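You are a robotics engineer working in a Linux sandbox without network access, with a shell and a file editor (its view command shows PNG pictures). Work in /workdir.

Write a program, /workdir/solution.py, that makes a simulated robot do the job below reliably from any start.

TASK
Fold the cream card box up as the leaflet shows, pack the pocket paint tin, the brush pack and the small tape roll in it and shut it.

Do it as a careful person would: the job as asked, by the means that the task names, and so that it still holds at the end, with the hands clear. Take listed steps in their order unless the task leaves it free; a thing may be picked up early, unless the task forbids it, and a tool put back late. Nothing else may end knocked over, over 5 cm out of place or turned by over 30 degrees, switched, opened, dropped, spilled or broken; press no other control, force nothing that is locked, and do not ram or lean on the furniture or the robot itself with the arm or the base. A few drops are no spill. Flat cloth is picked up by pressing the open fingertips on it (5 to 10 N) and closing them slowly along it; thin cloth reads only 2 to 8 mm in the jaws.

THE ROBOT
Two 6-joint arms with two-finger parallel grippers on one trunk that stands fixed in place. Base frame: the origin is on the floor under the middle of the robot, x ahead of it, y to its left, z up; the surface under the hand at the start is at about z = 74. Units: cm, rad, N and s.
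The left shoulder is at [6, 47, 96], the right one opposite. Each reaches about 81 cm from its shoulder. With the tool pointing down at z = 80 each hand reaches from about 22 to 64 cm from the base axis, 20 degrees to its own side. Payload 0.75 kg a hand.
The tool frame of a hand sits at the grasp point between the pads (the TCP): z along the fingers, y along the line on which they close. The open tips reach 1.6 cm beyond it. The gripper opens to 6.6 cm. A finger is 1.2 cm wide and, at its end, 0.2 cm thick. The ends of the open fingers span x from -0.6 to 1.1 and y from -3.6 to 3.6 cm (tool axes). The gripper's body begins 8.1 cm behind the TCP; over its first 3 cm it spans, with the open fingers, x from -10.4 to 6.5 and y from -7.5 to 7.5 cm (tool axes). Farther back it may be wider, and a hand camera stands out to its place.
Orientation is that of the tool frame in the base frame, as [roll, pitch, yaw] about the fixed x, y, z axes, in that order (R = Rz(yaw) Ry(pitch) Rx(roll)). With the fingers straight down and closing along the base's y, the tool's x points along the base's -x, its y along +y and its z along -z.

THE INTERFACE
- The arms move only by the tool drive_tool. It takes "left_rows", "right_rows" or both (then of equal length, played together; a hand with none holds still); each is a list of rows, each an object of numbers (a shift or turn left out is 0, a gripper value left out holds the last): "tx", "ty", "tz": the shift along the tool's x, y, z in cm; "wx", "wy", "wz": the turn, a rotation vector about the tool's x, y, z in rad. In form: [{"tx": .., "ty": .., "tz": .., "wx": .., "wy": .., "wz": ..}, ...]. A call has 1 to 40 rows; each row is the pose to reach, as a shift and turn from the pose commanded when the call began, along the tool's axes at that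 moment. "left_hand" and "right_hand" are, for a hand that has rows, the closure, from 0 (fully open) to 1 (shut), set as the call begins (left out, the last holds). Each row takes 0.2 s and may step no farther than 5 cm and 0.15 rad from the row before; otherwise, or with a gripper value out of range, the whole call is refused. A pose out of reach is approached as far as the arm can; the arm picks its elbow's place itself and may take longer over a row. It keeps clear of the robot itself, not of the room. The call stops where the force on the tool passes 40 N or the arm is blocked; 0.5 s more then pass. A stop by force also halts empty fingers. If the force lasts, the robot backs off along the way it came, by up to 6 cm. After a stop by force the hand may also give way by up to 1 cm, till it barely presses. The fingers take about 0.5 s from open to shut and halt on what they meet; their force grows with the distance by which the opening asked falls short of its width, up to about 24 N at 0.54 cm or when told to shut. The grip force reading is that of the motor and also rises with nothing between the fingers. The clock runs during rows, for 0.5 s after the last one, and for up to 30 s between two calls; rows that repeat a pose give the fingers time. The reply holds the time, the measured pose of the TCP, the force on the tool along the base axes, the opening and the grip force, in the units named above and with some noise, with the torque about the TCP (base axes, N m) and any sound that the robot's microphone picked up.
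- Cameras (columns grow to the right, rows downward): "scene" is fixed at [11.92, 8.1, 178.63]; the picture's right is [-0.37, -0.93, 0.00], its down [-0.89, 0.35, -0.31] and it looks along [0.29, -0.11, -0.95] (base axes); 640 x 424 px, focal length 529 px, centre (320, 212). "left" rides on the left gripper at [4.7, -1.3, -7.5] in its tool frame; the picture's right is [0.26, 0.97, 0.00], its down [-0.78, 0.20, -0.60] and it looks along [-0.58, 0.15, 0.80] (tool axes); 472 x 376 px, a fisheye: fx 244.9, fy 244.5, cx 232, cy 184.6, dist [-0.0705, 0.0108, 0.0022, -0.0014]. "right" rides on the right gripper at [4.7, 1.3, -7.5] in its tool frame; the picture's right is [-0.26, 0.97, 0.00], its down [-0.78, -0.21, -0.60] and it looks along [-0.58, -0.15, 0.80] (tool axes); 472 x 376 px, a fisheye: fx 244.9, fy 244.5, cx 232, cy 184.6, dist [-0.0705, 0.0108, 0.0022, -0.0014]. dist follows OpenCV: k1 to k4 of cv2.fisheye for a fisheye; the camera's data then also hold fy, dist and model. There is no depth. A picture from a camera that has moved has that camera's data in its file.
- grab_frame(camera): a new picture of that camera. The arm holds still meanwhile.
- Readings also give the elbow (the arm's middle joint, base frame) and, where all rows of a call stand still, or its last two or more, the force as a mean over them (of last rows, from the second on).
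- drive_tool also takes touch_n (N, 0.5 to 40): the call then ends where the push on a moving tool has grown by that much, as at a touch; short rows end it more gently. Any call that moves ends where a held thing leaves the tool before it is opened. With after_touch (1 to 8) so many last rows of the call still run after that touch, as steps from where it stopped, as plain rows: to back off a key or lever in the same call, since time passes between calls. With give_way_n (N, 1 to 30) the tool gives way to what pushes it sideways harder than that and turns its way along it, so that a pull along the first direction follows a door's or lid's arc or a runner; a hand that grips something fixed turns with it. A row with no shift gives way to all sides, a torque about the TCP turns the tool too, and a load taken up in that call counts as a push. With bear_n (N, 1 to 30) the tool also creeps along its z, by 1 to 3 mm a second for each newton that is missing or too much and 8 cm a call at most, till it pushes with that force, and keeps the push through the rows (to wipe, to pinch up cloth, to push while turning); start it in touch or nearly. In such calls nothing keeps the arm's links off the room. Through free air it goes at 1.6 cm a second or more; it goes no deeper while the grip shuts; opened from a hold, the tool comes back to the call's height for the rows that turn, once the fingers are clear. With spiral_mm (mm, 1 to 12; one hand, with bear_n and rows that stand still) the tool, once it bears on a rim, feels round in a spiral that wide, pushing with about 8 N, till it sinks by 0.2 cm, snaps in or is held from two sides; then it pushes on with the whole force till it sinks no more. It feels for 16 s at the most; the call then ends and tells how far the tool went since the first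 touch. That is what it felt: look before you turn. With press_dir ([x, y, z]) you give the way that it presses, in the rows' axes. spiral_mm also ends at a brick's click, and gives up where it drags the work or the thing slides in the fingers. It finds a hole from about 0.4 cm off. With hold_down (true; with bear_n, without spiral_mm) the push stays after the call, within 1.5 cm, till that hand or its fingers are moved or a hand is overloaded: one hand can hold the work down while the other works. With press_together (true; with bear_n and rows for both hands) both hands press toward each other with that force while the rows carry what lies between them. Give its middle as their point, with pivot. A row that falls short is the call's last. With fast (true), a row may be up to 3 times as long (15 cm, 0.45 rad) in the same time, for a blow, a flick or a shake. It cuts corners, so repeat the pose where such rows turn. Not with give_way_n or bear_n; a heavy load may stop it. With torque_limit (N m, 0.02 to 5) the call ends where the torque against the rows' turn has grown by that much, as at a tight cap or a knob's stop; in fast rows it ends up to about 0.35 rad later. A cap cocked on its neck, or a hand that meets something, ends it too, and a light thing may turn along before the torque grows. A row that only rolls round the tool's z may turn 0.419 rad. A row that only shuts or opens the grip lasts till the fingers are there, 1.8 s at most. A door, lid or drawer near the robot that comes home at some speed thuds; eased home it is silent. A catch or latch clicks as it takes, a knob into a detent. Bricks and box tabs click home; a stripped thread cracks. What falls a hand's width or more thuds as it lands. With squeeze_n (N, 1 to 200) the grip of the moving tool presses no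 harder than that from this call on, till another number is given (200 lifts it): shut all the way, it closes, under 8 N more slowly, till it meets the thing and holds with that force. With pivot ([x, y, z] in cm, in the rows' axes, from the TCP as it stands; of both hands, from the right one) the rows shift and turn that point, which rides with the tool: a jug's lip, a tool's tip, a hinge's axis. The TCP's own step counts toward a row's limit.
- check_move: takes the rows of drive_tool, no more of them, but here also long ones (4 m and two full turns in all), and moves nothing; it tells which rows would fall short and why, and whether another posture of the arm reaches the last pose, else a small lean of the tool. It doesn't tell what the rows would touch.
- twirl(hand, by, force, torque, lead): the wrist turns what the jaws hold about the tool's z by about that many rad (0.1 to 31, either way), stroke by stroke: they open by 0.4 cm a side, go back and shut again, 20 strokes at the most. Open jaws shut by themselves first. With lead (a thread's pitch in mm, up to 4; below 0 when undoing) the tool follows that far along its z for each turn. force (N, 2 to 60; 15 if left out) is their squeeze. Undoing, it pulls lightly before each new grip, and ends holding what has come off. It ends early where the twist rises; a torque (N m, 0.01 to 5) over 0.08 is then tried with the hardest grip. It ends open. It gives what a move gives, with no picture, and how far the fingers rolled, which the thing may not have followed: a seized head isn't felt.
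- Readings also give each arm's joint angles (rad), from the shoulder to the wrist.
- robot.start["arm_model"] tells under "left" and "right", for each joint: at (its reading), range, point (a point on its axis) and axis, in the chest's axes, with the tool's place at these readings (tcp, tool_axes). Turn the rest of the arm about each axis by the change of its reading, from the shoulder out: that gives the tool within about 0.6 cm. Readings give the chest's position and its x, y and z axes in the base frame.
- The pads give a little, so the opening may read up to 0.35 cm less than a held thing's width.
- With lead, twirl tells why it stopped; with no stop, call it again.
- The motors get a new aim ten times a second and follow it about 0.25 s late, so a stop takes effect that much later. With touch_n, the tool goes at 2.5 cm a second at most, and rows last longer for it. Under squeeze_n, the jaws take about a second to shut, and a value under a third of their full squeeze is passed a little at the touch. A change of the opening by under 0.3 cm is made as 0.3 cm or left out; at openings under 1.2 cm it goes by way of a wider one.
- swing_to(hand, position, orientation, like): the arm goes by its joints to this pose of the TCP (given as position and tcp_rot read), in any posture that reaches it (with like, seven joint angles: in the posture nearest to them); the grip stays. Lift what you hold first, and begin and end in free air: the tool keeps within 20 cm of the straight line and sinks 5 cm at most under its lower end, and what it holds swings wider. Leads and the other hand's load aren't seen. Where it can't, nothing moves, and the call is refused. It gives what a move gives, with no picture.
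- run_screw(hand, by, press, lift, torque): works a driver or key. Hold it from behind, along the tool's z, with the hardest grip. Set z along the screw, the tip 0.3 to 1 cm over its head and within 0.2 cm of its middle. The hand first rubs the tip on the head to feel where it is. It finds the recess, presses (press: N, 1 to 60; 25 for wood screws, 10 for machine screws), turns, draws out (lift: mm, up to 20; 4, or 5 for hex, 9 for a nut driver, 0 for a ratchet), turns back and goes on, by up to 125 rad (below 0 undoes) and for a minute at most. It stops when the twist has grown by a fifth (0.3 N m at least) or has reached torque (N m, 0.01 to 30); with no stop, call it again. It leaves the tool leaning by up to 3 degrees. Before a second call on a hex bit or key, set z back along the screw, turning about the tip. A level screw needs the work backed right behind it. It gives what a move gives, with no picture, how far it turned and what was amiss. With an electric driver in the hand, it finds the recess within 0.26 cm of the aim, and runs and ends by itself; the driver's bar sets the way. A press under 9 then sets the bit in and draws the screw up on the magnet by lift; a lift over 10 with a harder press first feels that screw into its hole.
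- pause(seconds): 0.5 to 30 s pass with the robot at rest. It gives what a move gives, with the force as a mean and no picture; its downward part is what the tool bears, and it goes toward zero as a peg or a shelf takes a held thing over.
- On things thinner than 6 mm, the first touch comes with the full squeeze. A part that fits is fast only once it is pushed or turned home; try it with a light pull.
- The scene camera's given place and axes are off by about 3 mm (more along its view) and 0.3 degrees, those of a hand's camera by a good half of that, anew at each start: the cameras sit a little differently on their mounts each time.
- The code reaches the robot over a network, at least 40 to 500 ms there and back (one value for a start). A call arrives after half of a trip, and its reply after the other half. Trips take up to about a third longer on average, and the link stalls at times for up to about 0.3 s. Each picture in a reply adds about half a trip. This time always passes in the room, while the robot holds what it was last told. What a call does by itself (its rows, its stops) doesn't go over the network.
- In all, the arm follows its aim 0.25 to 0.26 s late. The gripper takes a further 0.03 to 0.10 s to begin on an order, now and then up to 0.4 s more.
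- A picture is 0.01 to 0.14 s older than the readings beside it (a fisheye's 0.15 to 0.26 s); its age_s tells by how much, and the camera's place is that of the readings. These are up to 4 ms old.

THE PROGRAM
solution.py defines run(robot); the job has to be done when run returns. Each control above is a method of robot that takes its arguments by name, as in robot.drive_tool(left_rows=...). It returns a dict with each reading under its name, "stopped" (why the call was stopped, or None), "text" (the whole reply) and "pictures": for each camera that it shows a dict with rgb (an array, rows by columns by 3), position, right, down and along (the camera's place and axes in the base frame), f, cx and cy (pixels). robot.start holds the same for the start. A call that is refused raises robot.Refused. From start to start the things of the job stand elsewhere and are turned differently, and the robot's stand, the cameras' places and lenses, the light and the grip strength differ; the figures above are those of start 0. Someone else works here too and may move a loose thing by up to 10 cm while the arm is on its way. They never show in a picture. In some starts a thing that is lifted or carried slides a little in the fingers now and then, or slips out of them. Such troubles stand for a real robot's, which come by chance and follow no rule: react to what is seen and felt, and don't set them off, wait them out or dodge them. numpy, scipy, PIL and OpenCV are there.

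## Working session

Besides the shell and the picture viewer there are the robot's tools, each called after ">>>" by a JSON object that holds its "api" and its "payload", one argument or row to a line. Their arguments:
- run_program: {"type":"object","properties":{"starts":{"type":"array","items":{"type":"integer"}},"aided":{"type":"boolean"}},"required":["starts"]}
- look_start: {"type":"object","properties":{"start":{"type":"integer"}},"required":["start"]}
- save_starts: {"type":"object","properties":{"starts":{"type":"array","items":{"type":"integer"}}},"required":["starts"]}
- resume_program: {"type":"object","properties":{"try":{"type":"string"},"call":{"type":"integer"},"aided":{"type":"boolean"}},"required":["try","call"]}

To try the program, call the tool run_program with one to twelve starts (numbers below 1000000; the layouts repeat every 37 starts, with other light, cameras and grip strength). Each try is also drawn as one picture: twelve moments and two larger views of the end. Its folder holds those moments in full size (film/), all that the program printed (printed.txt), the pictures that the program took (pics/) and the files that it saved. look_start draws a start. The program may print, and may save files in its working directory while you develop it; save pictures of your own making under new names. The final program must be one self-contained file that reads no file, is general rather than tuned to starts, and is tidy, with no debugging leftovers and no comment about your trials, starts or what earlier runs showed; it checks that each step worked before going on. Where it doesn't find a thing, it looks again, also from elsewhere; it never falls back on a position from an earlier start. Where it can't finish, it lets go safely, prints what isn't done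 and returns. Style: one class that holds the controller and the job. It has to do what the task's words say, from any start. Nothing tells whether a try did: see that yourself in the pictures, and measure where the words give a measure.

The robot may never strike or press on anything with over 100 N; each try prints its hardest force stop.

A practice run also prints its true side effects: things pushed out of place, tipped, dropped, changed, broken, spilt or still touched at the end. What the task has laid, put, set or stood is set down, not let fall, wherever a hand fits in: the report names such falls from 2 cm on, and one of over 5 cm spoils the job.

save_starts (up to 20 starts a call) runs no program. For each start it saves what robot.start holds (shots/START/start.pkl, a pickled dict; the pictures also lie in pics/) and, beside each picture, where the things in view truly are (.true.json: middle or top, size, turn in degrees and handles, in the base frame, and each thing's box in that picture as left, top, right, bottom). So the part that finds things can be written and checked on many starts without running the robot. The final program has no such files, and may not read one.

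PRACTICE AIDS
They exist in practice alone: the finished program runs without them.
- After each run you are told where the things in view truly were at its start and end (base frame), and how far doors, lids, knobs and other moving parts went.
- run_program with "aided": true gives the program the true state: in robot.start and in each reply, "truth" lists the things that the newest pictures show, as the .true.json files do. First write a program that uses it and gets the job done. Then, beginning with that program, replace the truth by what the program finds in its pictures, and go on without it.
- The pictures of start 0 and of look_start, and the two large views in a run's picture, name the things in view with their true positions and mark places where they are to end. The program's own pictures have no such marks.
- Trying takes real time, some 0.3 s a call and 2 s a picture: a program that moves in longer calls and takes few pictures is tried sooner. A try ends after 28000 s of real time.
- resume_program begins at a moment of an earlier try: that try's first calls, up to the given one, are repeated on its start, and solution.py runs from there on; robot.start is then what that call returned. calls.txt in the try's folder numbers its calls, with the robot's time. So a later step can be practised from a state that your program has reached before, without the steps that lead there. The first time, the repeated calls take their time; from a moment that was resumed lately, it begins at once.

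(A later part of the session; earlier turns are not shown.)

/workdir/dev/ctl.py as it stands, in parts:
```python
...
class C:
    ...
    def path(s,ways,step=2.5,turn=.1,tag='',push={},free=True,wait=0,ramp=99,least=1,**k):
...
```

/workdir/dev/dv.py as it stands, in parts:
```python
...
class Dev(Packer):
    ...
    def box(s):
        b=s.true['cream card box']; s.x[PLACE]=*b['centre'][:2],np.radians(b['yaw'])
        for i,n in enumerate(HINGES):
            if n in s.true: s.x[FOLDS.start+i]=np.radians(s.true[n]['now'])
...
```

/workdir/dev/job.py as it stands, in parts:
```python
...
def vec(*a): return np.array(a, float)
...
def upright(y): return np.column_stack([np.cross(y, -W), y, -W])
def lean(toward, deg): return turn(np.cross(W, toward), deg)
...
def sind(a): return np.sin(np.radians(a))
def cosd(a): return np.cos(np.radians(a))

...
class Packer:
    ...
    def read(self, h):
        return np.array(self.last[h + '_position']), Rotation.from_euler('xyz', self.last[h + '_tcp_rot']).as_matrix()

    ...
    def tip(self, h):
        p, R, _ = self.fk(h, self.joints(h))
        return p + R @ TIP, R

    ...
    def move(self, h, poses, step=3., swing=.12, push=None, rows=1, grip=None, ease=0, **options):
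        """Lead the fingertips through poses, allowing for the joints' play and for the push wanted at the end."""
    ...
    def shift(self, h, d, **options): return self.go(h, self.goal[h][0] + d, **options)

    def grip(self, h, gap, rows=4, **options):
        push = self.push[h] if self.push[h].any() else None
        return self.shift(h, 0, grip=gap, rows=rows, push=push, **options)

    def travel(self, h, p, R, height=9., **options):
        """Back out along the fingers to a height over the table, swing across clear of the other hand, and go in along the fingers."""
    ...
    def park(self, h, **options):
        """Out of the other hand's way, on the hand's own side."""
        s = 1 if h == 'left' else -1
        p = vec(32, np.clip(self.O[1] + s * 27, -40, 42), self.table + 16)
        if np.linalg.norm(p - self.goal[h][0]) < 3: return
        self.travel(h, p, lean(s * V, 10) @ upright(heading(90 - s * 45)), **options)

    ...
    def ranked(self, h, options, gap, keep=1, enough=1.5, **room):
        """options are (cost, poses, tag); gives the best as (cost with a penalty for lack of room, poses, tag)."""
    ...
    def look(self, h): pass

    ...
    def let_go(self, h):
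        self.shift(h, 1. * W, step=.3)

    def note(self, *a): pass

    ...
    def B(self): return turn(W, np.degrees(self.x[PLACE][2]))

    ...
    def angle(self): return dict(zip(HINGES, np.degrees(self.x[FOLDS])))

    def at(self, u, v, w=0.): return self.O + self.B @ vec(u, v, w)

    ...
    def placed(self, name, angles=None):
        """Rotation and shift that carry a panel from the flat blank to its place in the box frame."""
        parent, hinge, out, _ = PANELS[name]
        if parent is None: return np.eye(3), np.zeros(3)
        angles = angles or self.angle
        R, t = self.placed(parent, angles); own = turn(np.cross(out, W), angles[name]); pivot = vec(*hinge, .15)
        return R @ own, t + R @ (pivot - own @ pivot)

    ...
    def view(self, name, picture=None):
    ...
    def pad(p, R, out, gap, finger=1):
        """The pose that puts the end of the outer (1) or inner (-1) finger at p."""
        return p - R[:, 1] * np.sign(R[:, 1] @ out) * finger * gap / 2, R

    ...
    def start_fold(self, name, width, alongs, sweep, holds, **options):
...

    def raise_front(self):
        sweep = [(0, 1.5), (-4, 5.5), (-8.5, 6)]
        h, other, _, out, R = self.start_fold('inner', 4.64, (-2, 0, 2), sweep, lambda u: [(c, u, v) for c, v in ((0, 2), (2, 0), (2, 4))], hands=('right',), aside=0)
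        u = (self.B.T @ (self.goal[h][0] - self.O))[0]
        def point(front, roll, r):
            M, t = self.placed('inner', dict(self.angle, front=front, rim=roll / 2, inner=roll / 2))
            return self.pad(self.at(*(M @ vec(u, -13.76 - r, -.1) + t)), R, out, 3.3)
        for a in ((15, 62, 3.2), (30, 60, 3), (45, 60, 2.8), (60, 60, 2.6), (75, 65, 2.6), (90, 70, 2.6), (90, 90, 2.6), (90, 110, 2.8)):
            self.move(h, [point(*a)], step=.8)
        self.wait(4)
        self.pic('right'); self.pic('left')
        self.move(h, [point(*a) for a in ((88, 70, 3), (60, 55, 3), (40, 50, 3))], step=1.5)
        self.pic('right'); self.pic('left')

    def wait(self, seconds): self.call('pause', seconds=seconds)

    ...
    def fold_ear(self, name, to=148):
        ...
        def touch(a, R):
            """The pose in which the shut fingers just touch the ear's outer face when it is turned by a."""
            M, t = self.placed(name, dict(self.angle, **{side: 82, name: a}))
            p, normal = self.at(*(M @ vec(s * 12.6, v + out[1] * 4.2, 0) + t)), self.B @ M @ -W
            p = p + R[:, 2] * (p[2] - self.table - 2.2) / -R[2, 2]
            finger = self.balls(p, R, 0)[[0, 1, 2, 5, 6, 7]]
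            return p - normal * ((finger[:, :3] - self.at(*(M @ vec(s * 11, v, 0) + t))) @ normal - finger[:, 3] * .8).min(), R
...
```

```bash
cd /workdir/dev; ./lg 150 140 | grep -v '| $'
```

```text
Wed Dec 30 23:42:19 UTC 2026
/workdir/runs/021_start13
    team right 2 16 ((5.0), 3) lean [0.06 0.2  0.98]
    near 3 -1.0 [10]
#71  r -7.0,1.9,4.2 e2.0,-0.9,0.2 F-1,-0,-4 g4.9 | N=11 B=40.1,2.1,0.0/0/0
    pry LOST
#78  r -8.1,2.6,4.1 e0.6,-0.1,-0.0 F-5,-0,-5 g5.3 | N=64 B=40.2,2.1,0.0/0/0
#79  r -7.8,2.4,4.0 e1.0,-0.3,-0.1 F-10,-12,2 g2.5 | N=86
    pry caught
#80  r -10.9,2.5,2.8 e0.2,-0.2,0.0 F5,14,-3 g6.6 | N=42
#81  r -13.1,-1.1,1.3 e-0.1,-0.1,0.3 F-0,-1,6 g3.3 | N=21
#82  r -9.1,-0.8,3.6 e-0.1,0.2,0.2 F-8,-10,1 g3.3 | N=65
#83  r -4.6,-0.9,3.1 e-0.6,0.1,0.3 F-9,-11,8 g3.3 | N=136 nf=-2 nb=-2
#84 wait | N=138 nf=-6 nb=-6
#85  r -9.3,-1.0,3.9 e-0.1,0.0,0.2 F7,12,-3 g3.3 | N=80 nf=-1 nb=-1
    team left 24 10 ((-5.0), 3) lean [-0.1  -0.18  0.98]
    far 3 5.5 [30]
#97  l 8.4,4.2,3.8 e-0.4,0.8,-0.4 F20,-5,-2 g6.0 | F=38 B=39.1,2.5,0.0/3/0
#98  l 8.5,4.2,3.6 e-0.3,0.8,-0.5 F2,7,6 g6.0 | F=36
    pry caught
#99  l 10.8,3.5,2.7 e-0.1,0.1,-0.2 F-13,8,2 g6.5 | F=16
#101  l 9.3,5.6,3.9 e0.4,0.0,0.5 F14,-9,-2 g3.4 | F=61
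#102  l 4.6,5.6,3.4 e0.6,0.1,0.7 F9,-6,1 g3.3 | F=132
#104  l 9.2,5.8,3.6 e-0.1,0.2,-0.1 F-10,7,2 g3.2 | F=77
    team left 0 5 (0, -10.5) lean [0. 0. 1.]
    near back ear [[0.85, 0.53, 0.0], [0.0, 0.0, -1.0]]
#113  l -9.7,12.6,2.0 e-0.1,0.1,0.1 F-5,7,2 g0.0 | N=89 nb=12 B=39.3,2.2,0.0/3/0
#114  l -7.8,12.2,2.2 e-0.2,0.2,0.1 F-5,8,3 g0.0 | N=92 nb=32 B=39.3,2.2,0.1/3/0
#115  l -6.4,11.4,2.3 e-0.3,0.5,0.2 F-9,11,6 g0.0 | N=94 bk=-1 nb=49 lid=1
#116  l -5.5,10.8,2.3 e-0.3,0.9,0.1 F-12,20,11 g0.0 | N=93 bk=-2 nb=57 B=39.8,1.9,0.1/2/0
#117  l -4.8,9.2,2.3 e-0.2,0.6,0.0 F-10,16,6 g0.0 | N=92 bk=0 nb=90 lid=0 B=40.0,1.8,0.0/2/0
#118  l -4.7,7.4,2.5 e-0.1,0.3,0.1 F-5,9,2 g0.0 | nb=121 B=40.1,1.8,0.1/2/0
#119  l -5.1,5.8,2.7 e0.0,0.3,0.2 F-5,9,2 g0.0 | N=82 nb=135
#120 wait | N=81
#121  l -6.1,10.9,2.3 e-0.1,0.0,0.2 F5,-9,-4 g0.0 | N=78 nb=79
#122  l -5.9,27.6,16.4 e-0.0,0.3,0.4 F6,-5,-2 g0.0 | nb=78
    team left 1 7 (0, -10.5) lean [0. 0. 1.]
    far back ear [[0.64, 0.77, 0.0], [0.0, 0.0, -1.0]]
#130  l 10.1,12.8,1.9 e-0.0,0.1,0.1 F12,-10,-2 g0.0 | F=80 fb=10
#131  l 8.5,12.9,2.0 e0.1,0.2,0.1 F11,-8,-4 g0.0 | F=88 fb=20 B=40.0,1.9,0.0/2/0
#132  l 6.7,12.1,2.0 e0.2,0.1,-0.0 F11,-8,-3 g0.0 | F=89 fb=40 B=40.0,1.9,0.1/2/0
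#133  l 5.6,10.6,2.2 e0.3,0.2,0.0 F1,2,-4 g0.0 | F=91 fb=74
#134  l 4.8,8.7,2.3 e0.1,0.4,0.0 F-8,11,2 g0.0 | F=92 fb=108
#135  l 5.1,6.5,2.2 e-0.1,0.2,-0.1 F-9,10,1 g0.0 | F=79 fb=131
#136  l 6.1,5.0,2.4 e0.0,0.2,0.1 F-11,13,2 g0.0 | F=69 fb=146
#137 wait | F=68 fb=147
#138  l 6.3,11.8,1.9 e-0.2,-0.0,-0.1 F10,-10,-4 g0.0 | fb=86
    team right 0 10 (0, 10.5) lean [0. 0. 1.]
    near front ear [[-0.8, 0.6, 0.0], [0.0, 0.0, -1.0]]
#147  r -11.7,-11.9,2.0 e-0.1,0.2,0.1 F5,9,-3 g0.0 | nf=2
#148  r -9.7,-12.5,2.1 e-0.1,-0.1,0.2 F-7,-8,2 g0.0 | N=90 nf=13
#149  r -7.6,-12.0,2.1 e-0.1,-0.1,0.1 F-8,-8,2 g0.0 | N=92 nf=36
#150  r -6.3,-11.1,2.3 e-0.2,-0.1,0.1 F-8,-8,2 g0.0 | nf=58
#151  r -5.3,-10.5,2.4 e-0.1,-0.5,0.2 F-14,-18,8 g0.0 | nf=71 B=40.3,2.0,0.0/3/0
#152  r -4.5,-9.1,2.4 e0.1,-0.4,0.1 F-8,-13,4 g0.0 | nf=97 B=40.4,2.1,0.0/3/0
#153  r -4.4,-7.3,2.5 e0.1,-0.2,0.1 F-8,-12,2 g0.0 | nf=120
#154  r -5.1,-5.6,2.5 e0.0,-0.2,0.0 F-7,-12,2 g0.0 | N=82 nf=136
#155 wait | N=80 nf=137
#156  r -5.8,-10.8,2.1 e0.2,0.1,-0.0 F8,10,-4 g0.0 | N=77 nf=80
#157  r -8.8,-26.2,16.5 e0.2,0.5,0.5 F7,5,-0 g0.0 | nf=79 B=40.3,2.1,0.0/3/0
    team right 11 5 (0, 10.5) lean [0. 0. 1.]
    far front ear [[-0.61, 0.79, -0.0], [0.16, 0.13, -0.98]]
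#164  r 12.3,-11.6,2.3 e0.1,0.1,0.4 F8,6,-3 g0.0 | F=69 ff=2
#165  r 11.0,-12.4,2.5 e0.3,0.1,0.6 F14,10,-2 g0.0 | F=78 ff=8
#166  r 9.1,-12.4,2.6 e0.3,0.1,0.7 F14,9,-3 g0.0 | F=90 ff=17
#167  r 7.3,-11.5,2.5 e0.3,0.1,0.5 F12,8,-3 g0.0 | F=91 ff=40
#168  r 6.0,-10.1,2.5 e0.3,-0.2,0.3 F-8,-9,1 g0.0 | F=92 ff=68 B=40.3,2.1,0.1/3/0
#169  r 5.3,-8.3,2.6 e0.2,-0.4,0.3 F-8,-11,2 g0.0 | ff=104
#170  r 5.5,-5.9,2.4 e-0.1,-0.0,0.2 F-12,-12,2 g0.0 | F=78 ff=131 B=40.3,2.1,0.0/3/0
#171  r 6.4,-4.4,2.5 e-0.1,0.1,0.2 F-12,-13,2 g0.0 | F=71 ff=148
#172 wait | ff=150
#173  r 6.8,-11.4,2.3 e-0.0,0.1,0.2 F11,9,-4 g0.0 | ff=87
```

```bash
cd /workdir/dev; tail -3 ../runs/021*/calls.txt | cut -c1-200; ./lg 3; python3 - <<'E'
s=open('job.py').read()
a=s.index("    def raise_front(self"); b=s.index("    def wait(self")
s=s[:a]+'''    def wall_point(self, u, front, roll, r):
        """A point on the inner wall's outer face when the front wall stands at front and the inner wall is rolled over by roll."""
        M, t = self.placed('inner', dict(self.angle, front=front, rim=roll * .15, inner=roll * .85))
        return self.at(*(M @ vec(u, -13.76 - r, -.1) + t))

    def raise_front(self):
        sweep = [(0, 1.5), (-4, 5.5), (-8.5, 6)]
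        h, other, _, out, R = self.start_fold('inner', 4.64, (-2, 0, 2), sweep, lambda u: [(c, u, v) for c, v in ((0, 4), (2, 2), (2, 6), (4, 10.5))], hands=('right',), aside=0)
        u = (self.B.T @ (self.goal[h][0] - self.O))[0]
        def lead(*marks, **options): self.move(h, [self.pad(self.wall_point(u, *a), R, out, 3.3) for a in marks], **options)
        lead((15, 62, 3.2), (30, 60, 3), (45, 60, 2.8), (60, 60, 2.6), (75, 65, 2.6), (90, 70, 2.6), step=.8)
        lead((90, 90, 2.6), (90, 115, 2.8), step=.8)
        self.wait(4); self.view(h)
        lead((88, 70, 3), (60, 60, 3), (40, 55, 3), step=1.5)
        self.shift(h, 3 * W + out * 2)
        return h, other, u, R

    def roll_in(self, h, u, R):
        out = -self.B[:, 1]
        leaning = lean(out, 10) @ R
        def lead(*marks, **options): self.move(h, [self.pad(self.wall_point(u, *a), leaning, out, 6.6, -1) for a in marks], **options)
        self.look(h)
        start = self.wall_point(u, self.angle['front'], self.angle['rim'] + self.angle['inner'], 2.8) + out * 2
        self.move(h, [self.pad(start + W * z, leaning, out, 6.6, -1) for z in (4, 0)], grip=6.6)
        lead((60, 65, 2.8), (75, 70, 2.8), (90, 75, 2.8), (90, 90, 2.8), (90, 105, 2.9), step=.8)
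        self.view(h)
        def comb(gap, z, R, **options): self.move(h, [self.pad(self.at(u, -8.45, z), R, out, gap)], grip=gap, **options)
        comb(4, 4., leaning, rows=4)
        self.view(h)
        comb(4, 2.8, R, step=.5)
        straight = lean(out, -7) @ R
        comb(3.6, 1.3, straight, step=.5)
        self.view(h)
        for gap in (2.8, 2, 1.3): comb(gap, 1.3, straight, rows=3)
        self.view(h)
        self.grip(h, 0, rows=6)
        self.view(h)
        self.grip(h, 3)
        self.shift(h, 7 * W)

'''+s[b:]
s=s.replace('''            p, normal = self.at(*(M @ vec(s * 12.6, v + out[1] * 4.2, 0) + t)), self.B @ M @ -W
            p = p + R[:, 2] * (p[2] - self.table - 2.2) / -R[2, 2]''','''            p, normal = self.at(*(M @ vec(s * 12.6, v + out[1] * np.interp(a, (20, 90, 120), (5.1, 3.6, 4.2)), 0) + t)), self.B @ M @ -W
            p = p + R[:, 2] * (p[2] - self.table - np.interp(a, (60, 110), (1.6, 2.4))) / -R[2, 2]''')
open('job.py','w').write(s)
E
cat > ../solution.py <<'E'
import sys,time; sys.path.insert(0,'/workdir/dev')
from dv import *
def run(robot):
    c=Dev(robot,(21,177)); c.box()
    h,o,u,R=c.raise_front(); c.note('ROLL'); c.roll_in(h,u,R); c.let_go(o)
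    c.park('left'); c.park('right'); c.view('scene')
E
cat > show.py <<'E'
import sys,glob,cv2,numpy as np
d=sorted(glob.glob('/workdir/runs/0*')+glob.glob('/workdir/runs/1*'))[-1]
a=sys.argv[1:]
if a and a[0].startswith('@'): d=glob.glob('/workdir/runs/'+a.pop(0)[1:]+'*')[0]
fs=sorted(glob.glob(d+'/p[0-9]*.png'))
if a: fs=[f for f in fs if any(f.split('/')[-1][1:-4].lstrip('0').rstrip('lrs')==x or f[-5]==x for x in a)]
ims=[]
for f in fs[:16]:
    im=cv2.imread(f)
    if f[-5]=='s': im=cv2.resize(im[60:310,130:444],(472,376),interpolation=cv2.INTER_CUBIC)
    cv2.putText(im,f.split('/')[-1][1:-4],(3,20),0,.7,(0,255,255),2); ims.append(im)
n=min(len(ims),4 if len(ims)>6 else 3)
while len(ims)%n: ims.append(ims[0]*0)
cv2.imwrite('/workdir/dev/a.png',np.vstack([np.hstack(ims[i:i+n]) for i in range(0,len(ims),n)]))
E
```

```text
175 457.6 s drive_tool
176 461.0 s drive_tool
177 461.5 s grab_frame
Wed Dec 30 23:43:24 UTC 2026
/workdir/runs/021_start13
#174  r -9.5,-26.5,16.6 e0.2,0.0,0.6 F7,6,-1 g0.0 | 
#176  l -7.1,27.6,16.3 e-0.2,0.2,0.3 F6,-4,-1 g0.0 | 
#177  pic scene | 
```

>>> {"api": "resume_program", "payload": {
  "try": "021_start13",
  "call": 177,
  "aided": true
}}

```text
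start 13: the program ran to its end; ended at 553 s after 39 calls; force stops 0; side effects: none; picture: runs/022_start13/film.png
truly, at the start (base frame, cm): cream card box middle [39.9, 2.0, 74.1], turned 0.0 degrees; pocket paint tin middle [62.4, -29.0, 74.8], turned -166.0 degrees; cream card box inside top [39.9, 2.2, 74.3], turned 0.0 degrees; brush pack middle [41.8, -26.2, 74.8], turned 32.0 degrees; small tape roll middle [28.0, -22.1, 74.9], turned 157.0 degrees; cream card box left side middle [28.8, 2.1, 74.1], turned to 0.0 degrees (shut 90.0, open 0.0); cream card box front wall middle [39.9, -8.6, 74.1], turned to -0.0 degrees (shut 90.0, open 0.0); cream card box back wall middle [39.9, 12.7, 74.1], turned to -0.0 degrees (shut 90.0, open 0.0); cream card box left front ear middle [28.8, -8.7, 74.1], turned to -0.0 degrees (shut 90.0, open 0.0); cream card box left back ear middle [28.8, 12.7, 74.1], turned to 0.0 degrees (shut 90.0, open 0.0); cream card box wall top middle [39.9, -11.4, 74.1], turned to -0.0 degrees (shut 90.0, open 0.0); cream card box right side middle [51.0, 2.0, 74.1], turned to 0.0 degrees (shut 90.0, open 0.0); cream card box inner wall middle [39.9, -14.1, 74.1], turned to 0.0 degrees (shut 90.0, open 0.0); cream card box right front ear middle [51.0, -8.7, 74.1], turned to -0.0 degrees (shut 90.0, open 0.0); cream card box right back ear middle [51.0, 12.6, 74.1], turned to 0.0 degrees (shut 90.0, open 0.0); cream card box lid middle [40.0, 22.8, 74.1], turned to 0.0 degrees (shut 90.0, open 0.0)
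truly, at the end (base frame, cm): cream card box middle [40.2, 2.8, 74.2], turned 5.0 degrees; pocket paint tin middle [62.4, -29.0, 74.8], turned -166.0 degrees; cream card box inside top [40.2, 3.0, 74.3], turned 5.0 degrees; brush pack middle [41.8, -26.2, 74.8], turned 32.0 degrees; small tape roll middle [28.0, -22.1, 74.9], turned 157.0 degrees; cream card box lid flap middle [37.5, 33.1, 74.1], turned to -0.0 degrees (shut 90.0, open 0.0); cream card box left lid wing middle [28.3, 22.9, 74.2], turned to 0.1 degrees (shut 90.0, open 0.0); cream card box lid middle [38.3, 23.5, 74.1], turned to 0.0 degrees (shut 90.0, open 0.0); grey paint pot middle [30.5, 43.8, 75.2], turned 90.0 degrees; violet paint pot middle [37.1, 43.8, 75.2], turned 90.0 degrees; cream card box wall top middle [41.2, -8.2, 78.5], turned to 27.8 degrees (shut 90.0, open 0.0); cream card box inner wall middle [41.0, -6.2, 79.9], turned to 70.9 degrees (shut 90.0, open 0.0); cream card box left back ear middle [33.0, 10.6, 77.0], turned to 78.3 degrees (shut 90.0, open 0.0); ochre paint pot middle [43.7, 43.8, 75.2], turned 90.0 degrees; cream card box right lid wing middle [48.3, 24.7, 74.2], turned to 0.1 degrees (shut 90.0, open 0.0); cream card box front wall middle [41.1, -6.8, 76.1], turned to 53.8 degrees (shut 90.0, open 0.0)
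truly, parts that move: cream card box left side turns from 90 (shut) to 0 (open) degrees: 0 at the start, 0 to 137.6 on the way, 80 at the end; cream card box front wall turns from 90 (shut) to 0 (open) degrees: -0 at the start, -0 to 95.3 on the way, 53.8 at the end; cream card box back wall turns from 90 (shut) to 0 (open) degrees: -0 at the start, -1.5 to 0.3 on the way, -0 at the end; cream card box left front ear turns from 90 (shut) to 0 (open) degrees: -0 at the start, -6.2 to 136.7 on the way, 80.3 at the end; cream card box left back ear turns from 90 (shut) to 0 (open) degrees: 0 at the start, -6.2 to 135.3 on the way, 78.3 at the end; cream card box wall top turns from 90 (shut) to 0 (open) degrees: -0 at the start, -0 to 56 on the way, 27.8 at the end; cream card box right side turns from 90 (shut) to 0 (open) degrees: 0 at the start, 0 to 132.2 on the way, 77.1 at the end; cream card box inner wall turns from 90 (shut) to 0 (open) degrees: 0 at the start, 0 to 122.6 on the way, 70.9 at the end
```

```bash
cd /workdir/dev; ./lg 150 170; python3 show.py
```

```text
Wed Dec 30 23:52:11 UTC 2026
/workdir/runs/022_start13
    team right 0 4 (0, 10.5) lean [0. 0. 1.]
    inner 0 0.0 [10]
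#178  l 0.0,10.8,2.3 e0.0,0.3,-0.0 F2,-1,3 g0.0 | 
#179  l 0.1,10.7,1.2 e0.1,0.2,0.1 F-5,7,2 g0.0 | 
#181  l 0.0,10.6,0.2 e0.0,0.1,-0.1 F3,-1,21 g0.0 | 
#182  r 0.1,-15.9,2.3 e0.1,0.1,0.4 F-6,-6,3 g6.6 | 
#183  r -0.1,-15.9,0.5 e-0.1,-0.0,-0.1 F1,1,8 g6.6 | 
#184  r -0.3,-15.1,0.5 e-0.3,0.1,-0.0 F-8,-12,8 g6.6 | 
#186  r 0.3,-13.7,4.0 e0.2,-0.1,0.2 F-3,-13,-0 g6.3 | rim=22 in=21 fb=85 B=40.1,2.7,0.0/4/0
#187  r 0.3,-13.4,4.2 e0.2,0.1,0.4 F-7,-17,10 g6.4 | in=24 B=40.1,2.7,0.0/5/0
    pry caught
#188  r -0.0,-15.7,3.2 e-0.1,0.1,0.5 F8,7,-3 g6.6 | fr=1 rim=8 in=9
#189  r 0.0,-17.9,1.6 e-0.1,-0.1,0.5 F2,3,3 g3.3 | 
#190  r 0.6,-14.7,3.6 e0.5,-0.8,0.5 F-5,-14,7 g3.4 | fr=0 rim=24 in=29 B=40.2,2.8,0.0/5/0
#191  r 0.4,-4.1,7.7 e0.3,-0.1,0.6 F-8,-12,4 g3.3 | N=76 fr=94 nf=105 rim=22 F=72 in=22 ff=102
#192  r 0.4,-3.2,6.7 e0.3,0.4,1.7 F-3,-3,16 g3.3 | fr=95 nf=112 rim=36 F=75 in=31 ff=112
#193 wait | N=78 fr=94 nf=114 rim=43 F=78 in=33 ff=116
#194  pic right | nf=115
#195  r 0.1,-10.6,7.4 e0.0,0.1,0.4 F9,10,-2 g3.3 | fr=54 nf=79 rim=22 F=77 in=16 ff=87
#196  r 0.1,-12.5,10.7 e-0.1,0.2,0.7 F8,8,-3 g3.3 | 
    ROLL
#197  r 0.1,-16.4,7.3 e0.1,0.3,0.7 F2,2,3 g6.6 | 
#198  r 0.2,-8.4,5.4 e0.2,-0.2,1.1 F-14,-17,15 g6.5 | fr=92 nf=98 rim=23 F=78 in=55 ff=95 B=40.3,2.8,0.0/5/0
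#199  pic right | rim=24 in=56
#200  r 0.4,-6.8,5.2 e0.3,-0.2,0.7 F-9,-11,5 g4.0 | N=80 nf=100 rim=37 F=81 in=51 ff=99
#201  pic right | N=81
#202  r 0.8,-6.2,5.1 e0.7,0.3,2.0 F-12,-16,16 g3.9 | nf=98 rim=30 in=66 ff=98
#203  r 1.0,-6.3,3.5 e0.8,0.4,2.2 F-9,-14,17 g3.8 | N=83 fr=91 nf=92 rim=29 F=83 in=95 ff=92
#204  pic right | rim=30 in=97
#205  r 1.0,-6.7,3.2 e0.9,0.4,1.9 F9,8,5 g2.9 | N=85 rim=33 F=85 in=104 B=40.3,2.9,0.0/5/0
#206  r 1.0,-7.1,3.2 e0.9,0.3,1.9 F3,-1,5 g2.2 | N=86 fr=89 nf=90 rim=38 F=86 in=111 ff=90
#207  r 0.9,-7.4,3.1 e0.8,0.4,1.8 F7,5,2 g1.5 | N=87 fr=90 rim=42 F=87 in=120
#208  pic right | in=121
#209  r 0.9,-7.7,3.0 e0.8,0.1,1.7 F5,-1,11 g0.9 | N=88 fr=91 rim=55 F=88 in=123 B=40.3,2.8,0.0/5/0
#210  pic right | rim=56 in=122
#211  r 0.2,-7.5,2.3 e0.2,0.3,1.0 F2,3,4 g3.0 | fr=89 rim=44 F=87 in=111
#212  r -0.1,-7.5,8.5 e-0.2,0.3,0.2 F-1,-2,-6 g3.0 | N=80 fr=54 nf=80 rim=28 F=77 in=71 ff=87
#214  l -6.1,27.7,16.3 e-0.3,0.1,0.3 F6,-5,-1 g0.0 | 
#215  r -10.6,-26.0,16.4 e-0.0,0.2,0.4 F8,5,-2 g3.0 | 
#216  pic scene | 
```

View /workdir/dev/a.png

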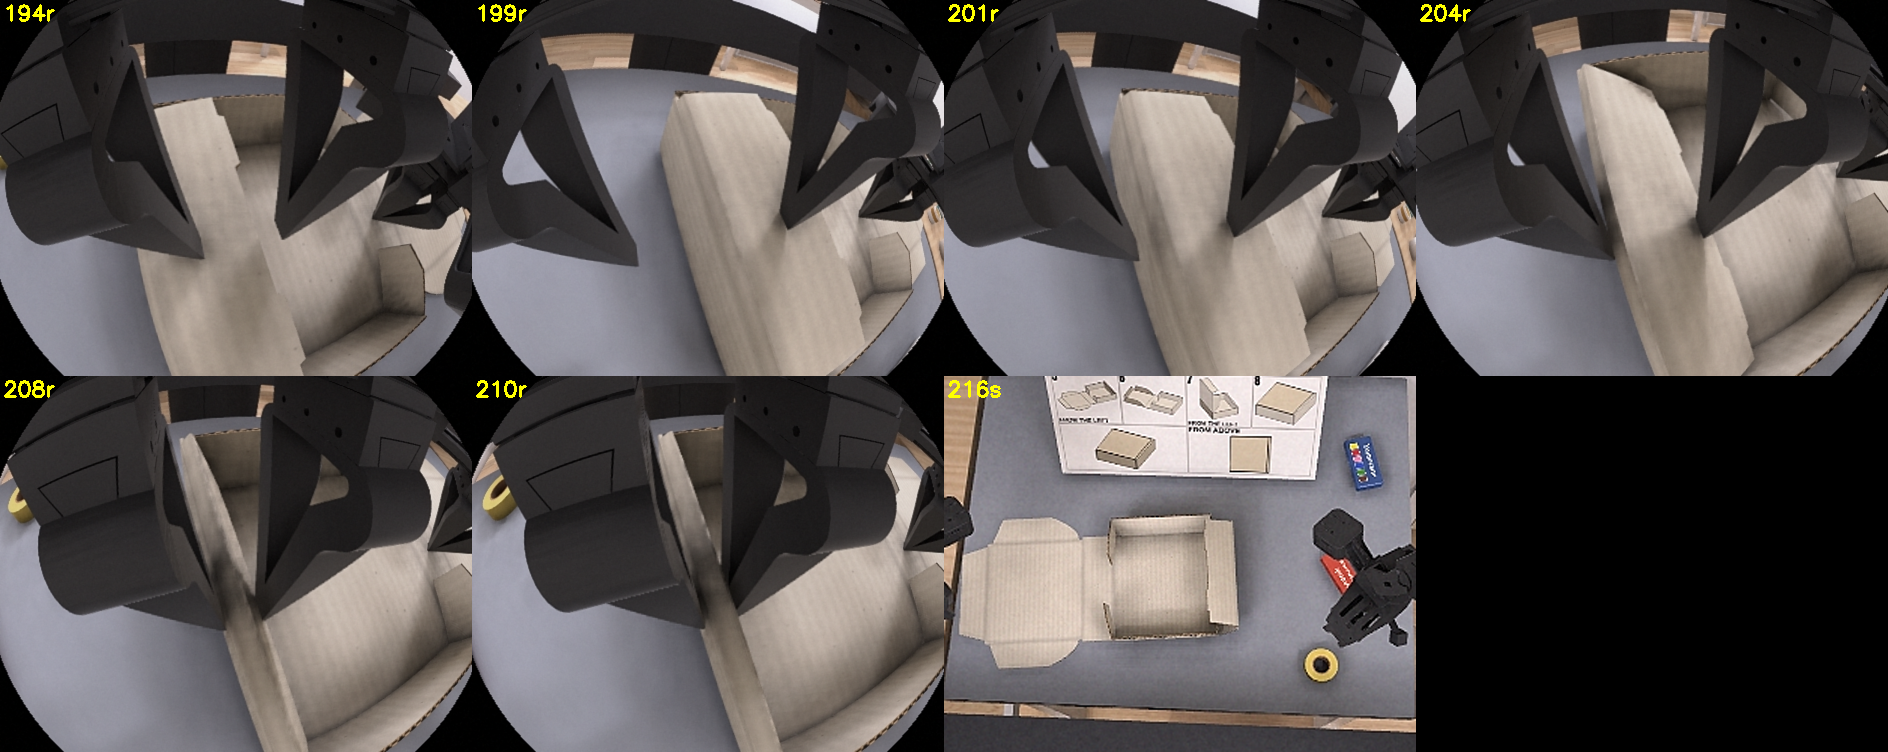

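```bash
cd /workdir/dev; cat > ../solution.py <<'E'
import sys,time; sys.path.insert(0,'/workdir/dev')
from dv import *
def run(robot):
    c=Dev(robot,(22,208)); c.box(); h='right'
    c.goal[h]=c.tip(h)[0],upright(c.B[:,1]*np.sign(c.goal[h][1][:,1]@c.B[:,1]))
    c.grip(h,0,rows=6,squeeze_n=8); c.view(h)
    for f in (10,18,26):
        c.shift(h,0,push=-f*W,rows=4); c.view(h)
    c.grip(h,0,rows=6,squeeze_n=200); c.view(h)
    c.shift(h,0,rows=2)
    c.grip(h,3); c.view(h); c.shift(h,7*W); c.view(h)
E
```

```text
(no output)
```

>>> {"api": "resume_program", "payload": {
  "try": "022_start13",
  "call": 208,
  "aided": true
}}

```text
start 13: the program ran to its end; ended at 556 s after 15 calls; force stops 0; side effects: kit box back is still touched; picture: runs/023_start13/film.png
truly, at the start (base frame, cm): cream card box middle [39.9, 2.0, 74.1], turned 0.0 degrees; pocket paint tin middle [62.4, -29.0, 74.8], turned -166.0 degrees; cream card box inside top [39.9, 2.2, 74.3], turned 0.0 degrees; brush pack middle [41.8, -26.2, 74.8], turned 32.0 degrees; small tape roll middle [28.0, -22.1, 74.9], turned 157.0 degrees; cream card box left side middle [28.8, 2.1, 74.1], turned to 0.0 degrees (shut 90.0, open 0.0); cream card box front wall middle [39.9, -8.6, 74.1], turned to -0.0 degrees (shut 90.0, open 0.0); cream card box back wall middle [39.9, 12.7, 74.1], turned to -0.0 degrees (shut 90.0, open 0.0); cream card box left front ear middle [28.8, -8.7, 74.1], turned to -0.0 degrees (shut 90.0, open 0.0); cream card box left back ear middle [28.8, 12.7, 74.1], turned to 0.0 degrees (shut 90.0, open 0.0); cream card box wall top middle [39.9, -11.4, 74.1], turned to -0.0 degrees (shut 90.0, open 0.0); cream card box right side middle [51.0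, 2.0, 74.1], turned to 0.0 degrees (shut 90.0, open 0.0); cream card box inner wall middle [39.9, -14.1, 74.1], turned to 0.0 degrees (shut 90.0, open 0.0); cream card box right front ear middle [51.0, -8.7, 74.1], turned to -0.0 degrees (shut 90.0, open 0.0); cream card box right back ear middle [51.0, 12.6, 74.1], turned to 0.0 degrees (shut 90.0, open 0.0); cream card box lid middle [40.0, 22.8, 74.1], turned to 0.0 degrees (shut 90.0, open 0.0)
truly, at the end (base frame, cm): cream card box middle [40.2, 2.8, 74.1], turned 5.0 degrees; pocket paint tin middle [62.4, -29.0, 74.8], turned -166.0 degrees; cream card box inside top [40.2, 2.9, 74.3], turned 5.0 degrees; brush pack middle [41.8, -26.2, 74.8], turned 32.0 degrees; small tape roll middle [28.0, -22.1, 74.9], turned 157.0 degrees; cream card box back wall middle [39.3, 13.4, 74.1], turned to -0.0 degrees (shut 90.0, open 0.0); cream card box inner wall middle [41.0, -6.0, 79.6], turned to 72.7 degrees (shut 90.0, open 0.0); cream card box right back ear middle [46.0, 11.4, 77.1], turned to 85.4 degrees (shut 90.0, open 0.0); cream card box left back ear middle [33.1, 10.6, 77.0], turned to 78.2 degrees (shut 90.0, open 0.0); cream card box wall top middle [41.2, -8.2, 78.5], turned to 33.3 degrees (shut 90.0, open 0.0); cream card box front wall middle [41.1, -6.8, 76.1], turned to 53.9 degrees (shut 90.0, open 0.0); cream card box right front ear middle [47.3, -4.7, 77.2], turned to 85.7 degrees (shut 90.0, open 0.0); cream card box lid middle [38.4, 23.4, 74.2], turned to 0.1 degrees (shut 90.0, open 0.0); cream card box left front ear middle [34.8, -6.1, 77.1], turned to 80.4 degrees (shut 90.0, open 0.0); cream card box right side middle [49.4, 3.6, 76.6], turned to 77.1 degrees (shut 90.0, open 0.0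); cream card box left side middle [31.2, 2.0, 76.6], turned to 80.0 degrees (shut 90.0, open 0.0)
truly, parts that move: cream card box left side turns from 90 (shut) to 0 (open) degrees: 0 at the start, 0 to 87.9 on the way, 80 at the end; cream card box front wall turns from 90 (shut) to 0 (open) degrees: -0 at the start, -0 to 95.3 on the way, 53.9 at the end; cream card box back wall turns from 90 (shut) to 0 (open) degrees: -0 at the start, -0 to 3.1 on the way, -0 at the end; cream card box left front ear turns from 90 (shut) to 0 (open) degrees: -0 at the start, -0 to 114.6 on the way, 80.4 at the end; cream card box left back ear turns from 90 (shut) to 0 (open) degrees: 0 at the start, 0 to 78.3 on the way, 78.2 at the end; cream card box wall top turns from 90 (shut) to 0 (open) degrees: -0 at the start, -0 to 60.2 on the way, 33.3 at the end; cream card box right side turns from 90 (shut) to 0 (open) degrees: 0 at the start, 0 to 87.9 on the way, 77.1 at the end; cream card box inner wall turns from 90 (shut) to 0 (open) degrees: 0 at the start, 0 to 122.9 on the way, 72.7 at the end
```

```bash
cd /workdir/dev; ./lg 150 190
```

```text
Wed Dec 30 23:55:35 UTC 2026
/workdir/runs/023_start13
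#209  r 0.8,-7.5,3.4 e-0.1,0.0,0.3 F-7,-8,2 g1.4 | bk=1 in=122 B=40.3,2.8,0.2/5/1
#210  pic right | 
#211  r 0.8,-7.7,3.1 e-0.1,-0.1,-0.0 F-2,-4,14 g1.3 | bk=0 rim=44 in=123 B=40.3,2.8,0.0/5/0
#212  pic right | rim=45
#213  r 0.3,-7.8,1.5 e-0.5,-0.3,-1.6 F2,2,9 g0.9 | N=88 fr=91 rim=57 F=88 in=122
#214  pic right | fr=90 rim=59 in=121
#215  r 0.1,-7.9,1.3 e-0.7,-0.4,-1.8 F15,19,6 g0.9 | rim=60 in=119 B=40.2,2.8,0.0/5/0
#216  pic right | 
#217  r 0.1,-7.9,1.3 e-0.7,-0.4,-1.8 F6,10,5 g0.8 | 
#218  pic right | 
#219  r 0.1,-7.8,2.2 e-0.7,-0.3,-0.9 F-7,-4,-8 g0.8 | bk=3 in=120 B=40.2,2.8,0.5/5/3
#220  r 0.6,-7.3,3.6 e-0.2,0.3,0.4 F10,14,-3 g3.0 | N=87 fr=86 bk=0 nf=89 rim=43 F=87 in=94 ff=89 B=40.2,2.8,0.0/5/0
#221  pic right | 
#222  r 0.8,-7.4,10.3 e0.0,0.1,0.2 F-1,-1,-5 g3.0 | N=80 fr=54 nf=80 rim=33 F=77 in=73 ff=86
#223  pic right | 
```

```bash
cd /workdir/dev; python3 - <<'E'
s=open('job.py').read()
a=s.index("    def roll_in(self"); b=s.index("    def wait(self")
s=s[:a]+'''    def roll_in(self, h, u, R, tilt=38, low=2., down=12):
        out = -self.B[:, 1]; R = upright(out * np.sign(R[:, 1] @ out))
        leaning = lean(out, tilt) @ R
        def lead(*marks, **options): self.move(h, [self.pad(self.wall_point(u, *a), leaning, out, 4.5, -1) for a in marks], **options)
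        self.look(h)
        start = self.wall_point(u, self.angle['front'], self.angle['rim'] + self.angle['inner'], 2.2) + out * 2
        self.move(h, [self.pad(start + W * z, leaning, out, 4.5, -1) for z in (4, 0)], grip=4.5)
        lead((60, 50, 2.2), (72, 65, 2.2), (80, 80, 2.2), (83, 100, 2.2), step=.8)
        self.view(h)
        def clamp(deg, gap=None):
            return self.pad(self.at(u, -8.35, low), lean(out, deg) @ R, out, gap or cosd(deg) + (5.2 - low) * sind(deg))
        self.move(h, [clamp(tilt, 4.5)], step=.6)
        self.view(h)
        self.move(h, [clamp(tilt)], rows=6, grip=0, squeeze_n=200)
        self.shift(h, 0, push=-down * W, rows=10)
        self.view(h)
        for deg in (28, 18, 9, 0, -6):
            self.move(h, [clamp(deg)], rows=4, push=-down * W)
        self.view(h)
        self.shift(h, 0, rows=3, grip=3)
        self.shift(h, 7 * W)

'''+s[b:]
open('job.py','w').write(s)
E
cat > ../solution.py <<'E'
import sys,time; sys.path.insert(0,'/workdir/dev')
from dv import *
def run(robot):
    c=Dev(robot,(22,196)); c.box(); h='right'
    c.roll_in(h,0,c.goal[h][1]); c.view(h)
E
```

```text
(no output)
```

>>> {"api": "resume_program", "payload": {
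  "try": "022_start13",
  "call": 196,
  "aided": true
}}

```text
start 13: the program ran to its end; ended at 546 s after 17 calls; force stops 1, the hardest at 40 N; side effects: kit box back is still touched; picture: runs/024_start13/film.png
truly, at the start (base frame, cm): cream card box middle [39.9, 2.0, 74.1], turned 0.0 degrees; pocket paint tin middle [62.4, -29.0, 74.8], turned -166.0 degrees; cream card box inside top [39.9, 2.2, 74.3], turned 0.0 degrees; brush pack middle [41.8, -26.2, 74.8], turned 32.0 degrees; small tape roll middle [28.0, -22.1, 74.9], turned 157.0 degrees; cream card box left side middle [28.8, 2.1, 74.1], turned to 0.0 degrees (shut 90.0, open 0.0); cream card box front wall middle [39.9, -8.6, 74.1], turned to -0.0 degrees (shut 90.0, open 0.0); cream card box back wall middle [39.9, 12.7, 74.1], turned to -0.0 degrees (shut 90.0, open 0.0); cream card box left front ear middle [28.8, -8.7, 74.1], turned to -0.0 degrees (shut 90.0, open 0.0); cream card box left back ear middle [28.8, 12.7, 74.1], turned to 0.0 degrees (shut 90.0, open 0.0); cream card box wall top middle [39.9, -11.4, 74.1], turned to -0.0 degrees (shut 90.0, open 0.0); cream card box right side middle [51.0, 2.0, 74.1], turned to 0.0 degrees (shut 90.0, open 0.0); cream card box inner wall middle [39.9, -14.1, 74.1], turned to 0.0 degrees (shut 90.0, open 0.0); cream card box right front ear middle [51.0, -8.7, 74.1], turned to -0.0 degrees (shut 90.0, open 0.0); cream card box right back ear middle [51.0, 12.6, 74.1], turned to 0.0 degrees (shut 90.0, open 0.0); cream card box lid middle [40.0, 22.8, 74.1], turned to 0.0 degrees (shut 90.0, open 0.0)
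truly, at the end (base frame, cm): cream card box middle [40.1, 2.7, 74.2], turned 4.0 degrees; pocket paint tin middle [62.4, -29.0, 74.8], turned -166.0 degrees; cream card box inside top [40.1, 2.9, 74.3], turned 4.0 degrees; brush pack middle [41.8, -26.2, 74.8], turned 32.0 degrees; small tape roll middle [28.0, -22.1, 74.9], turned 157.0 degrees; cream card box back wall middle [39.3, 13.3, 74.1], turned to -0.0 degrees (shut 90.0, open 0.0); cream card box left back ear middle [32.2, 10.5, 77.5], turned to 78.2 degrees (shut 90.0, open 0.0); cream card box lid middle [38.5, 23.4, 74.1], turned to 0.0 degrees (shut 90.0, open 0.0); cream card box inner wall middle [41.0, -8.6, 81.4], turned to -33.8 degrees (shut 90.0, open 0.0); cream card box wall top middle [40.9, -7.3, 79.0], turned to 22.3 degrees (shut 90.0, open 0.0); cream card box right side middle [49.9, 3.5, 76.3], turned to 62.0 degrees (shut 90.0, open 0.0); cream card box right lid wing middle [48.6, 24.5, 74.2], turned to 0.1 degrees (shut 90.0, open 0.0); cream card box left side middle [30.4, 2.0, 76.4], turned to 63.9 degrees (shut 90.0, open 0.0); cream card box left lid wing middle [28.5, 22.9, 74.2], turned to 0.1 degrees (shut 90.0, open 0.0); cream card box front wall middle [40.8, -6.4, 76.4], turned to 67.8 degrees (shut 90.0, open 0.0); cream card box right front ear middle [47.9, -4.3, 77.7], turned to 94.0 degrees (shut 90.0, open 0.0)
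truly, parts that move: cream card box left side turns from 90 (shut) to 0 (open) degrees: 0 at the start, 0 to 78.3 on the way, 63.9 at the end; cream card box front wall turns from 90 (shut) to 0 (open) degrees: -0 at the start, -0 to 120.1 on the way, 67.8 at the end; cream card box back wall turns from 90 (shut) to 0 (open) degrees: -0 at the start, -0 to -0 on the way, -0 at the end; cream card box left front ear turns from 90 (shut) to 0 (open) degrees: -0 at the start, -0 to 158.7 on the way, 106.1 at the end; cream card box left back ear turns from 90 (shut) to 0 (open) degrees: 0 at the start, 0 to 78.3 on the way, 78.2 at the end; cream card box wall top turns from 90 (shut) to 0 (open) degrees: -0 at the start, -0 to 43.4 on the way, 22.3 at the end; cream card box right side turns from 90 (shut) to 0 (open) degrees: 0 at the start, 0 to 77.8 on the way, 62 at the end; cream card box inner wall turns from 90 (shut) to 0 (open) degrees: 0 at the start, -85.6 to 32.6 on the way, -33.8 at the end
```

```bash
cd /workdir/dev; ./lg 150 190
```

```text
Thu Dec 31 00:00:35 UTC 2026
/workdir/runs/024_start13
#197  r 0.1,-14.7,9.9 e0.1,0.7,4.4 F3,3,0 g4.5 |  right hand out of reach, approached as far as the arm can: row 6 (row 6: joint 6 at its end (1 is at the shoulder); short by 1.1 c
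#198  r 0.3,-7.9,8.2 e0.3,0.3,3.7 F-8,-7,3 g4.5 | N=77 fr=65 nf=82 rim=25 in=18
#199  pic right | 
#200  r 0.6,-6.2,7.6 e0.6,0.4,4.2 F-9,-7,6 g4.5 | N=76 fr=82 nf=87 rim=30 in=19
#201  pic right | 
#202  r 0.6,-5.6,8.9 e0.6,1.6,6.1 F3,5,23 g1.3 | N=69 fr=100 nf=128 rim=18 F=73 in=-14 ff=139
#203  r 0.7,-7.4,8.1 e0.7,-0.2,5.3 F-6,-11,28 g0.2 | fr=112 nf=156 rim=31 F=61 in=-84 ff=156
#204  pic right | fr=115 rim=28 F=57 in=-86
#205  r 0.5,-6.7,7.9 e0.5,0.6,5.3 F-6,-7,20 g0.2 | fr=120 nf=159 rim=24 F=50 in=-80 ff=160
#206  r 0.5,-6.5,8.0 e0.5,0.9,5.7 F-5,-4,22 g0.3 | nf=158 in=-75 ff=159
#207  r 0.5,-6.4,8.3 e0.5,1.2,6.2 F-7,-5,23 g0.3 | N=54 fr=116 nf=155 rim=28 F=54 in=-67 ff=154 B=40.1,2.7,0.0/4/0
#208  r 0.5,-6.4,8.6 e0.5,1.5,6.6 F-9,-7,26 g0.2 | N=61 fr=106 nf=136 rim=38 F=60 in=-56 ff=135
#209  r 0.4,-6.4,8.8 e0.4,1.6,6.9 F-6,-7,3 g0.2 | N=64 fr=102 nf=123 rim=33 F=62 in=-39 ff=120 stopped in row 6 (right hand): the force on the tool passed its limit at 40 N (the readings are
#210  pic right | rim=32 in=-37
#211  r 0.4,-6.2,8.9 e0.0,0.2,0.0 F6,5,-2 g3.0 | fr=96 nf=106 rim=26 in=-32 ff=105 B=40.1,2.7,0.1/4/0
#212  r 0.4,-6.1,16.5 e0.1,0.3,0.7 F-1,-1,-5 g3.0 | fr=68 rim=22 in=-34
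#213  pic right | 
```

```bash
cd /workdir/dev; python3 - <<'E'
s=open('job.py').read()
s=s.replace('''        out = -self.B[:, 1]; R = upright(out * np.sign(R[:, 1] @ out))
        leaning = lean(out, tilt) @ R''','''        out = -self.B[:, 1]
        options = [(abs(side), [(self.at(u, -8 - deg / 8, 3), lean(out, deg) @ R) for deg in (tilt, -6)], R) for flip in (1, -1) for side in (0, 10, 20, 30)
                   for R in [lean(-self.B[:, 0], side) @ upright(out * flip)]]
        cost, _, R = self.ranked(h, options, 4.5)[0]; self.note('roll', cost)
        leaning = lean(out, tilt) @ R''')
s=s.replace("self.move(h, [self.pad(start + W * z, leaning, out, 4.5, -1) for z in (4, 0)], grip=4.5)","self.travel(h, *self.pad(start, leaning, out, 4.5, -1), grip=4.5)")
open('job.py','w').write(s)
E
```

```text
(no output)
```

>>> {"api": "resume_program", "payload": {
  "try": "022_start13",
  "call": 196,
  "aided": true
}}

```text
start 13: the program ran to its end; ended at 561 s after 18 calls; force stops 0; side effects: kit box back is still touched; picture: runs/025_start13/film.png
truly, at the start (base frame, cm): cream card box middle [39.9, 2.0, 74.1], turned 0.0 degrees; pocket paint tin middle [62.4, -29.0, 74.8], turned -166.0 degrees; cream card box inside top [39.9, 2.2, 74.3], turned 0.0 degrees; brush pack middle [41.8, -26.2, 74.8], turned 32.0 degrees; small tape roll middle [28.0, -22.1, 74.9], turned 157.0 degrees; cream card box left side middle [28.8, 2.1, 74.1], turned to 0.0 degrees (shut 90.0, open 0.0); cream card box front wall middle [39.9, -8.6, 74.1], turned to -0.0 degrees (shut 90.0, open 0.0); cream card box back wall middle [39.9, 12.7, 74.1], turned to -0.0 degrees (shut 90.0, open 0.0); cream card box left front ear middle [28.8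, -8.7, 74.1], turned to -0.0 degrees (shut 90.0, open 0.0); cream card box left back ear middle [28.8, 12.7, 74.1], turned to 0.0 degrees (shut 90.0, open 0.0); cream card box wall top middle [39.9, -11.4, 74.1], turned to -0.0 degrees (shut 90.0, open 0.0); cream card box right side middle [51.0, 2.0, 74.1], turned to 0.0 degrees (shut 90.0, open 0.0); cream card box inner wall middle [39.9, -14.1, 74.1], turned to 0.0 degrees (shut 90.0, open 0.0); cream card box right front ear middle [51.0, -8.7, 74.1], turned to -0.0 degrees (shut 90.0, open 0.0); cream card box right back ear middle [51.0, 12.6, 74.1], turned to 0.0 degrees (shut 90.0, open 0.0); cream card box lid middle [40.0, 22.8, 74.1], turned to 0.0 degrees (shut 90.0, open 0.0)
truly, at the end (base frame, cm): cream card box middle [40.1, 2.7, 74.1], turned 5.0 degrees; pocket paint tin middle [62.4, -29.0, 74.8], turned -166.0 degrees; cream card box inside top [40.1, 2.8, 74.3], turned 5.0 degrees; brush pack middle [41.8, -26.2, 74.8], turned 32.0 degrees; small tape roll middle [28.0, -22.1, 74.9], turned 157.0 degrees; cream card box back wall middle [39.2, 13.3, 74.1], turned to -0.0 degrees (shut 90.0, open 0.0); cream card box right back ear middle [45.9, 11.2, 77.1], turned to 85.4 degrees (shut 90.0, open 0.0); cream card box left back ear middle [33.0, 10.5, 77.0], turned to 78.3 degrees (shut 90.0, open 0.0); cream card box inner wall middle [40.9, -7.2, 80.2], turned to 81.5 degrees (shut 90.0, open 0.0); cream card box wall top middle [41.0, -8.7, 78.2], turned to 2.9 degrees (shut 90.0, open 0.0); cream card box lid middle [38.4, 23.3, 74.2], turned to 0.1 degrees (shut 90.0, open 0.0); cream card box front wall middle [40.9, -7.0, 76.1], turned to 50.9 degrees (shut 90.0, open 0.0); cream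 card box left front ear middle [34.6, -6.2, 77.1], turned to 79.4 degrees (shut 90.0, open 0.0); cream card box right front ear middle [47.1, -4.7, 77.2], turned to 87.0 degrees (shut 90.0, open 0.0); cream card box right side middle [49.3, 3.4, 76.6], turned to 77.1 degrees (shut 90.0, open 0.0); cream card box left side middle [31.0, 1.9, 76.6], turned to 80.0 degrees (shut 90.0, open 0.0)
truly, parts that move: cream card box left side turns from 90 (shut) to 0 (open) degrees: 0 at the start, 0 to 89.3 on the way, 80 at the end; cream card box front wall turns from 90 (shut) to 0 (open) degrees: -0 at the start, -0 to 92.8 on the way, 50.9 at the end; cream card box back wall turns from 90 (shut) to 0 (open) degrees: -0 at the start, -0 to -0 on the way, -0 at the end; cream card box left front ear turns from 90 (shut) to 0 (open) degrees: -0 at the start, -0 to 110.5 on the way, 79.4 at the end; cream card box left back ear turns from 90 (shut) to 0 (open) degrees: 0 at the start, 0 to 78.3 on the way, 78.3 at the end; cream card box wall top turns from 90 (shut) to 0 (open) degrees: -0 at the start, -6.2 to 37.2 on the way, 2.9 at the end; cream card box right side turns from 90 (shut) to 0 (open) degrees: 0 at the start, 0 to 90.1 on the way, 77.1 at the end; cream card box inner wall turns from 90 (shut) to 0 (open) degrees: 0 at the start, 0 to 145.2 on the way, 81.5 at the end
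```

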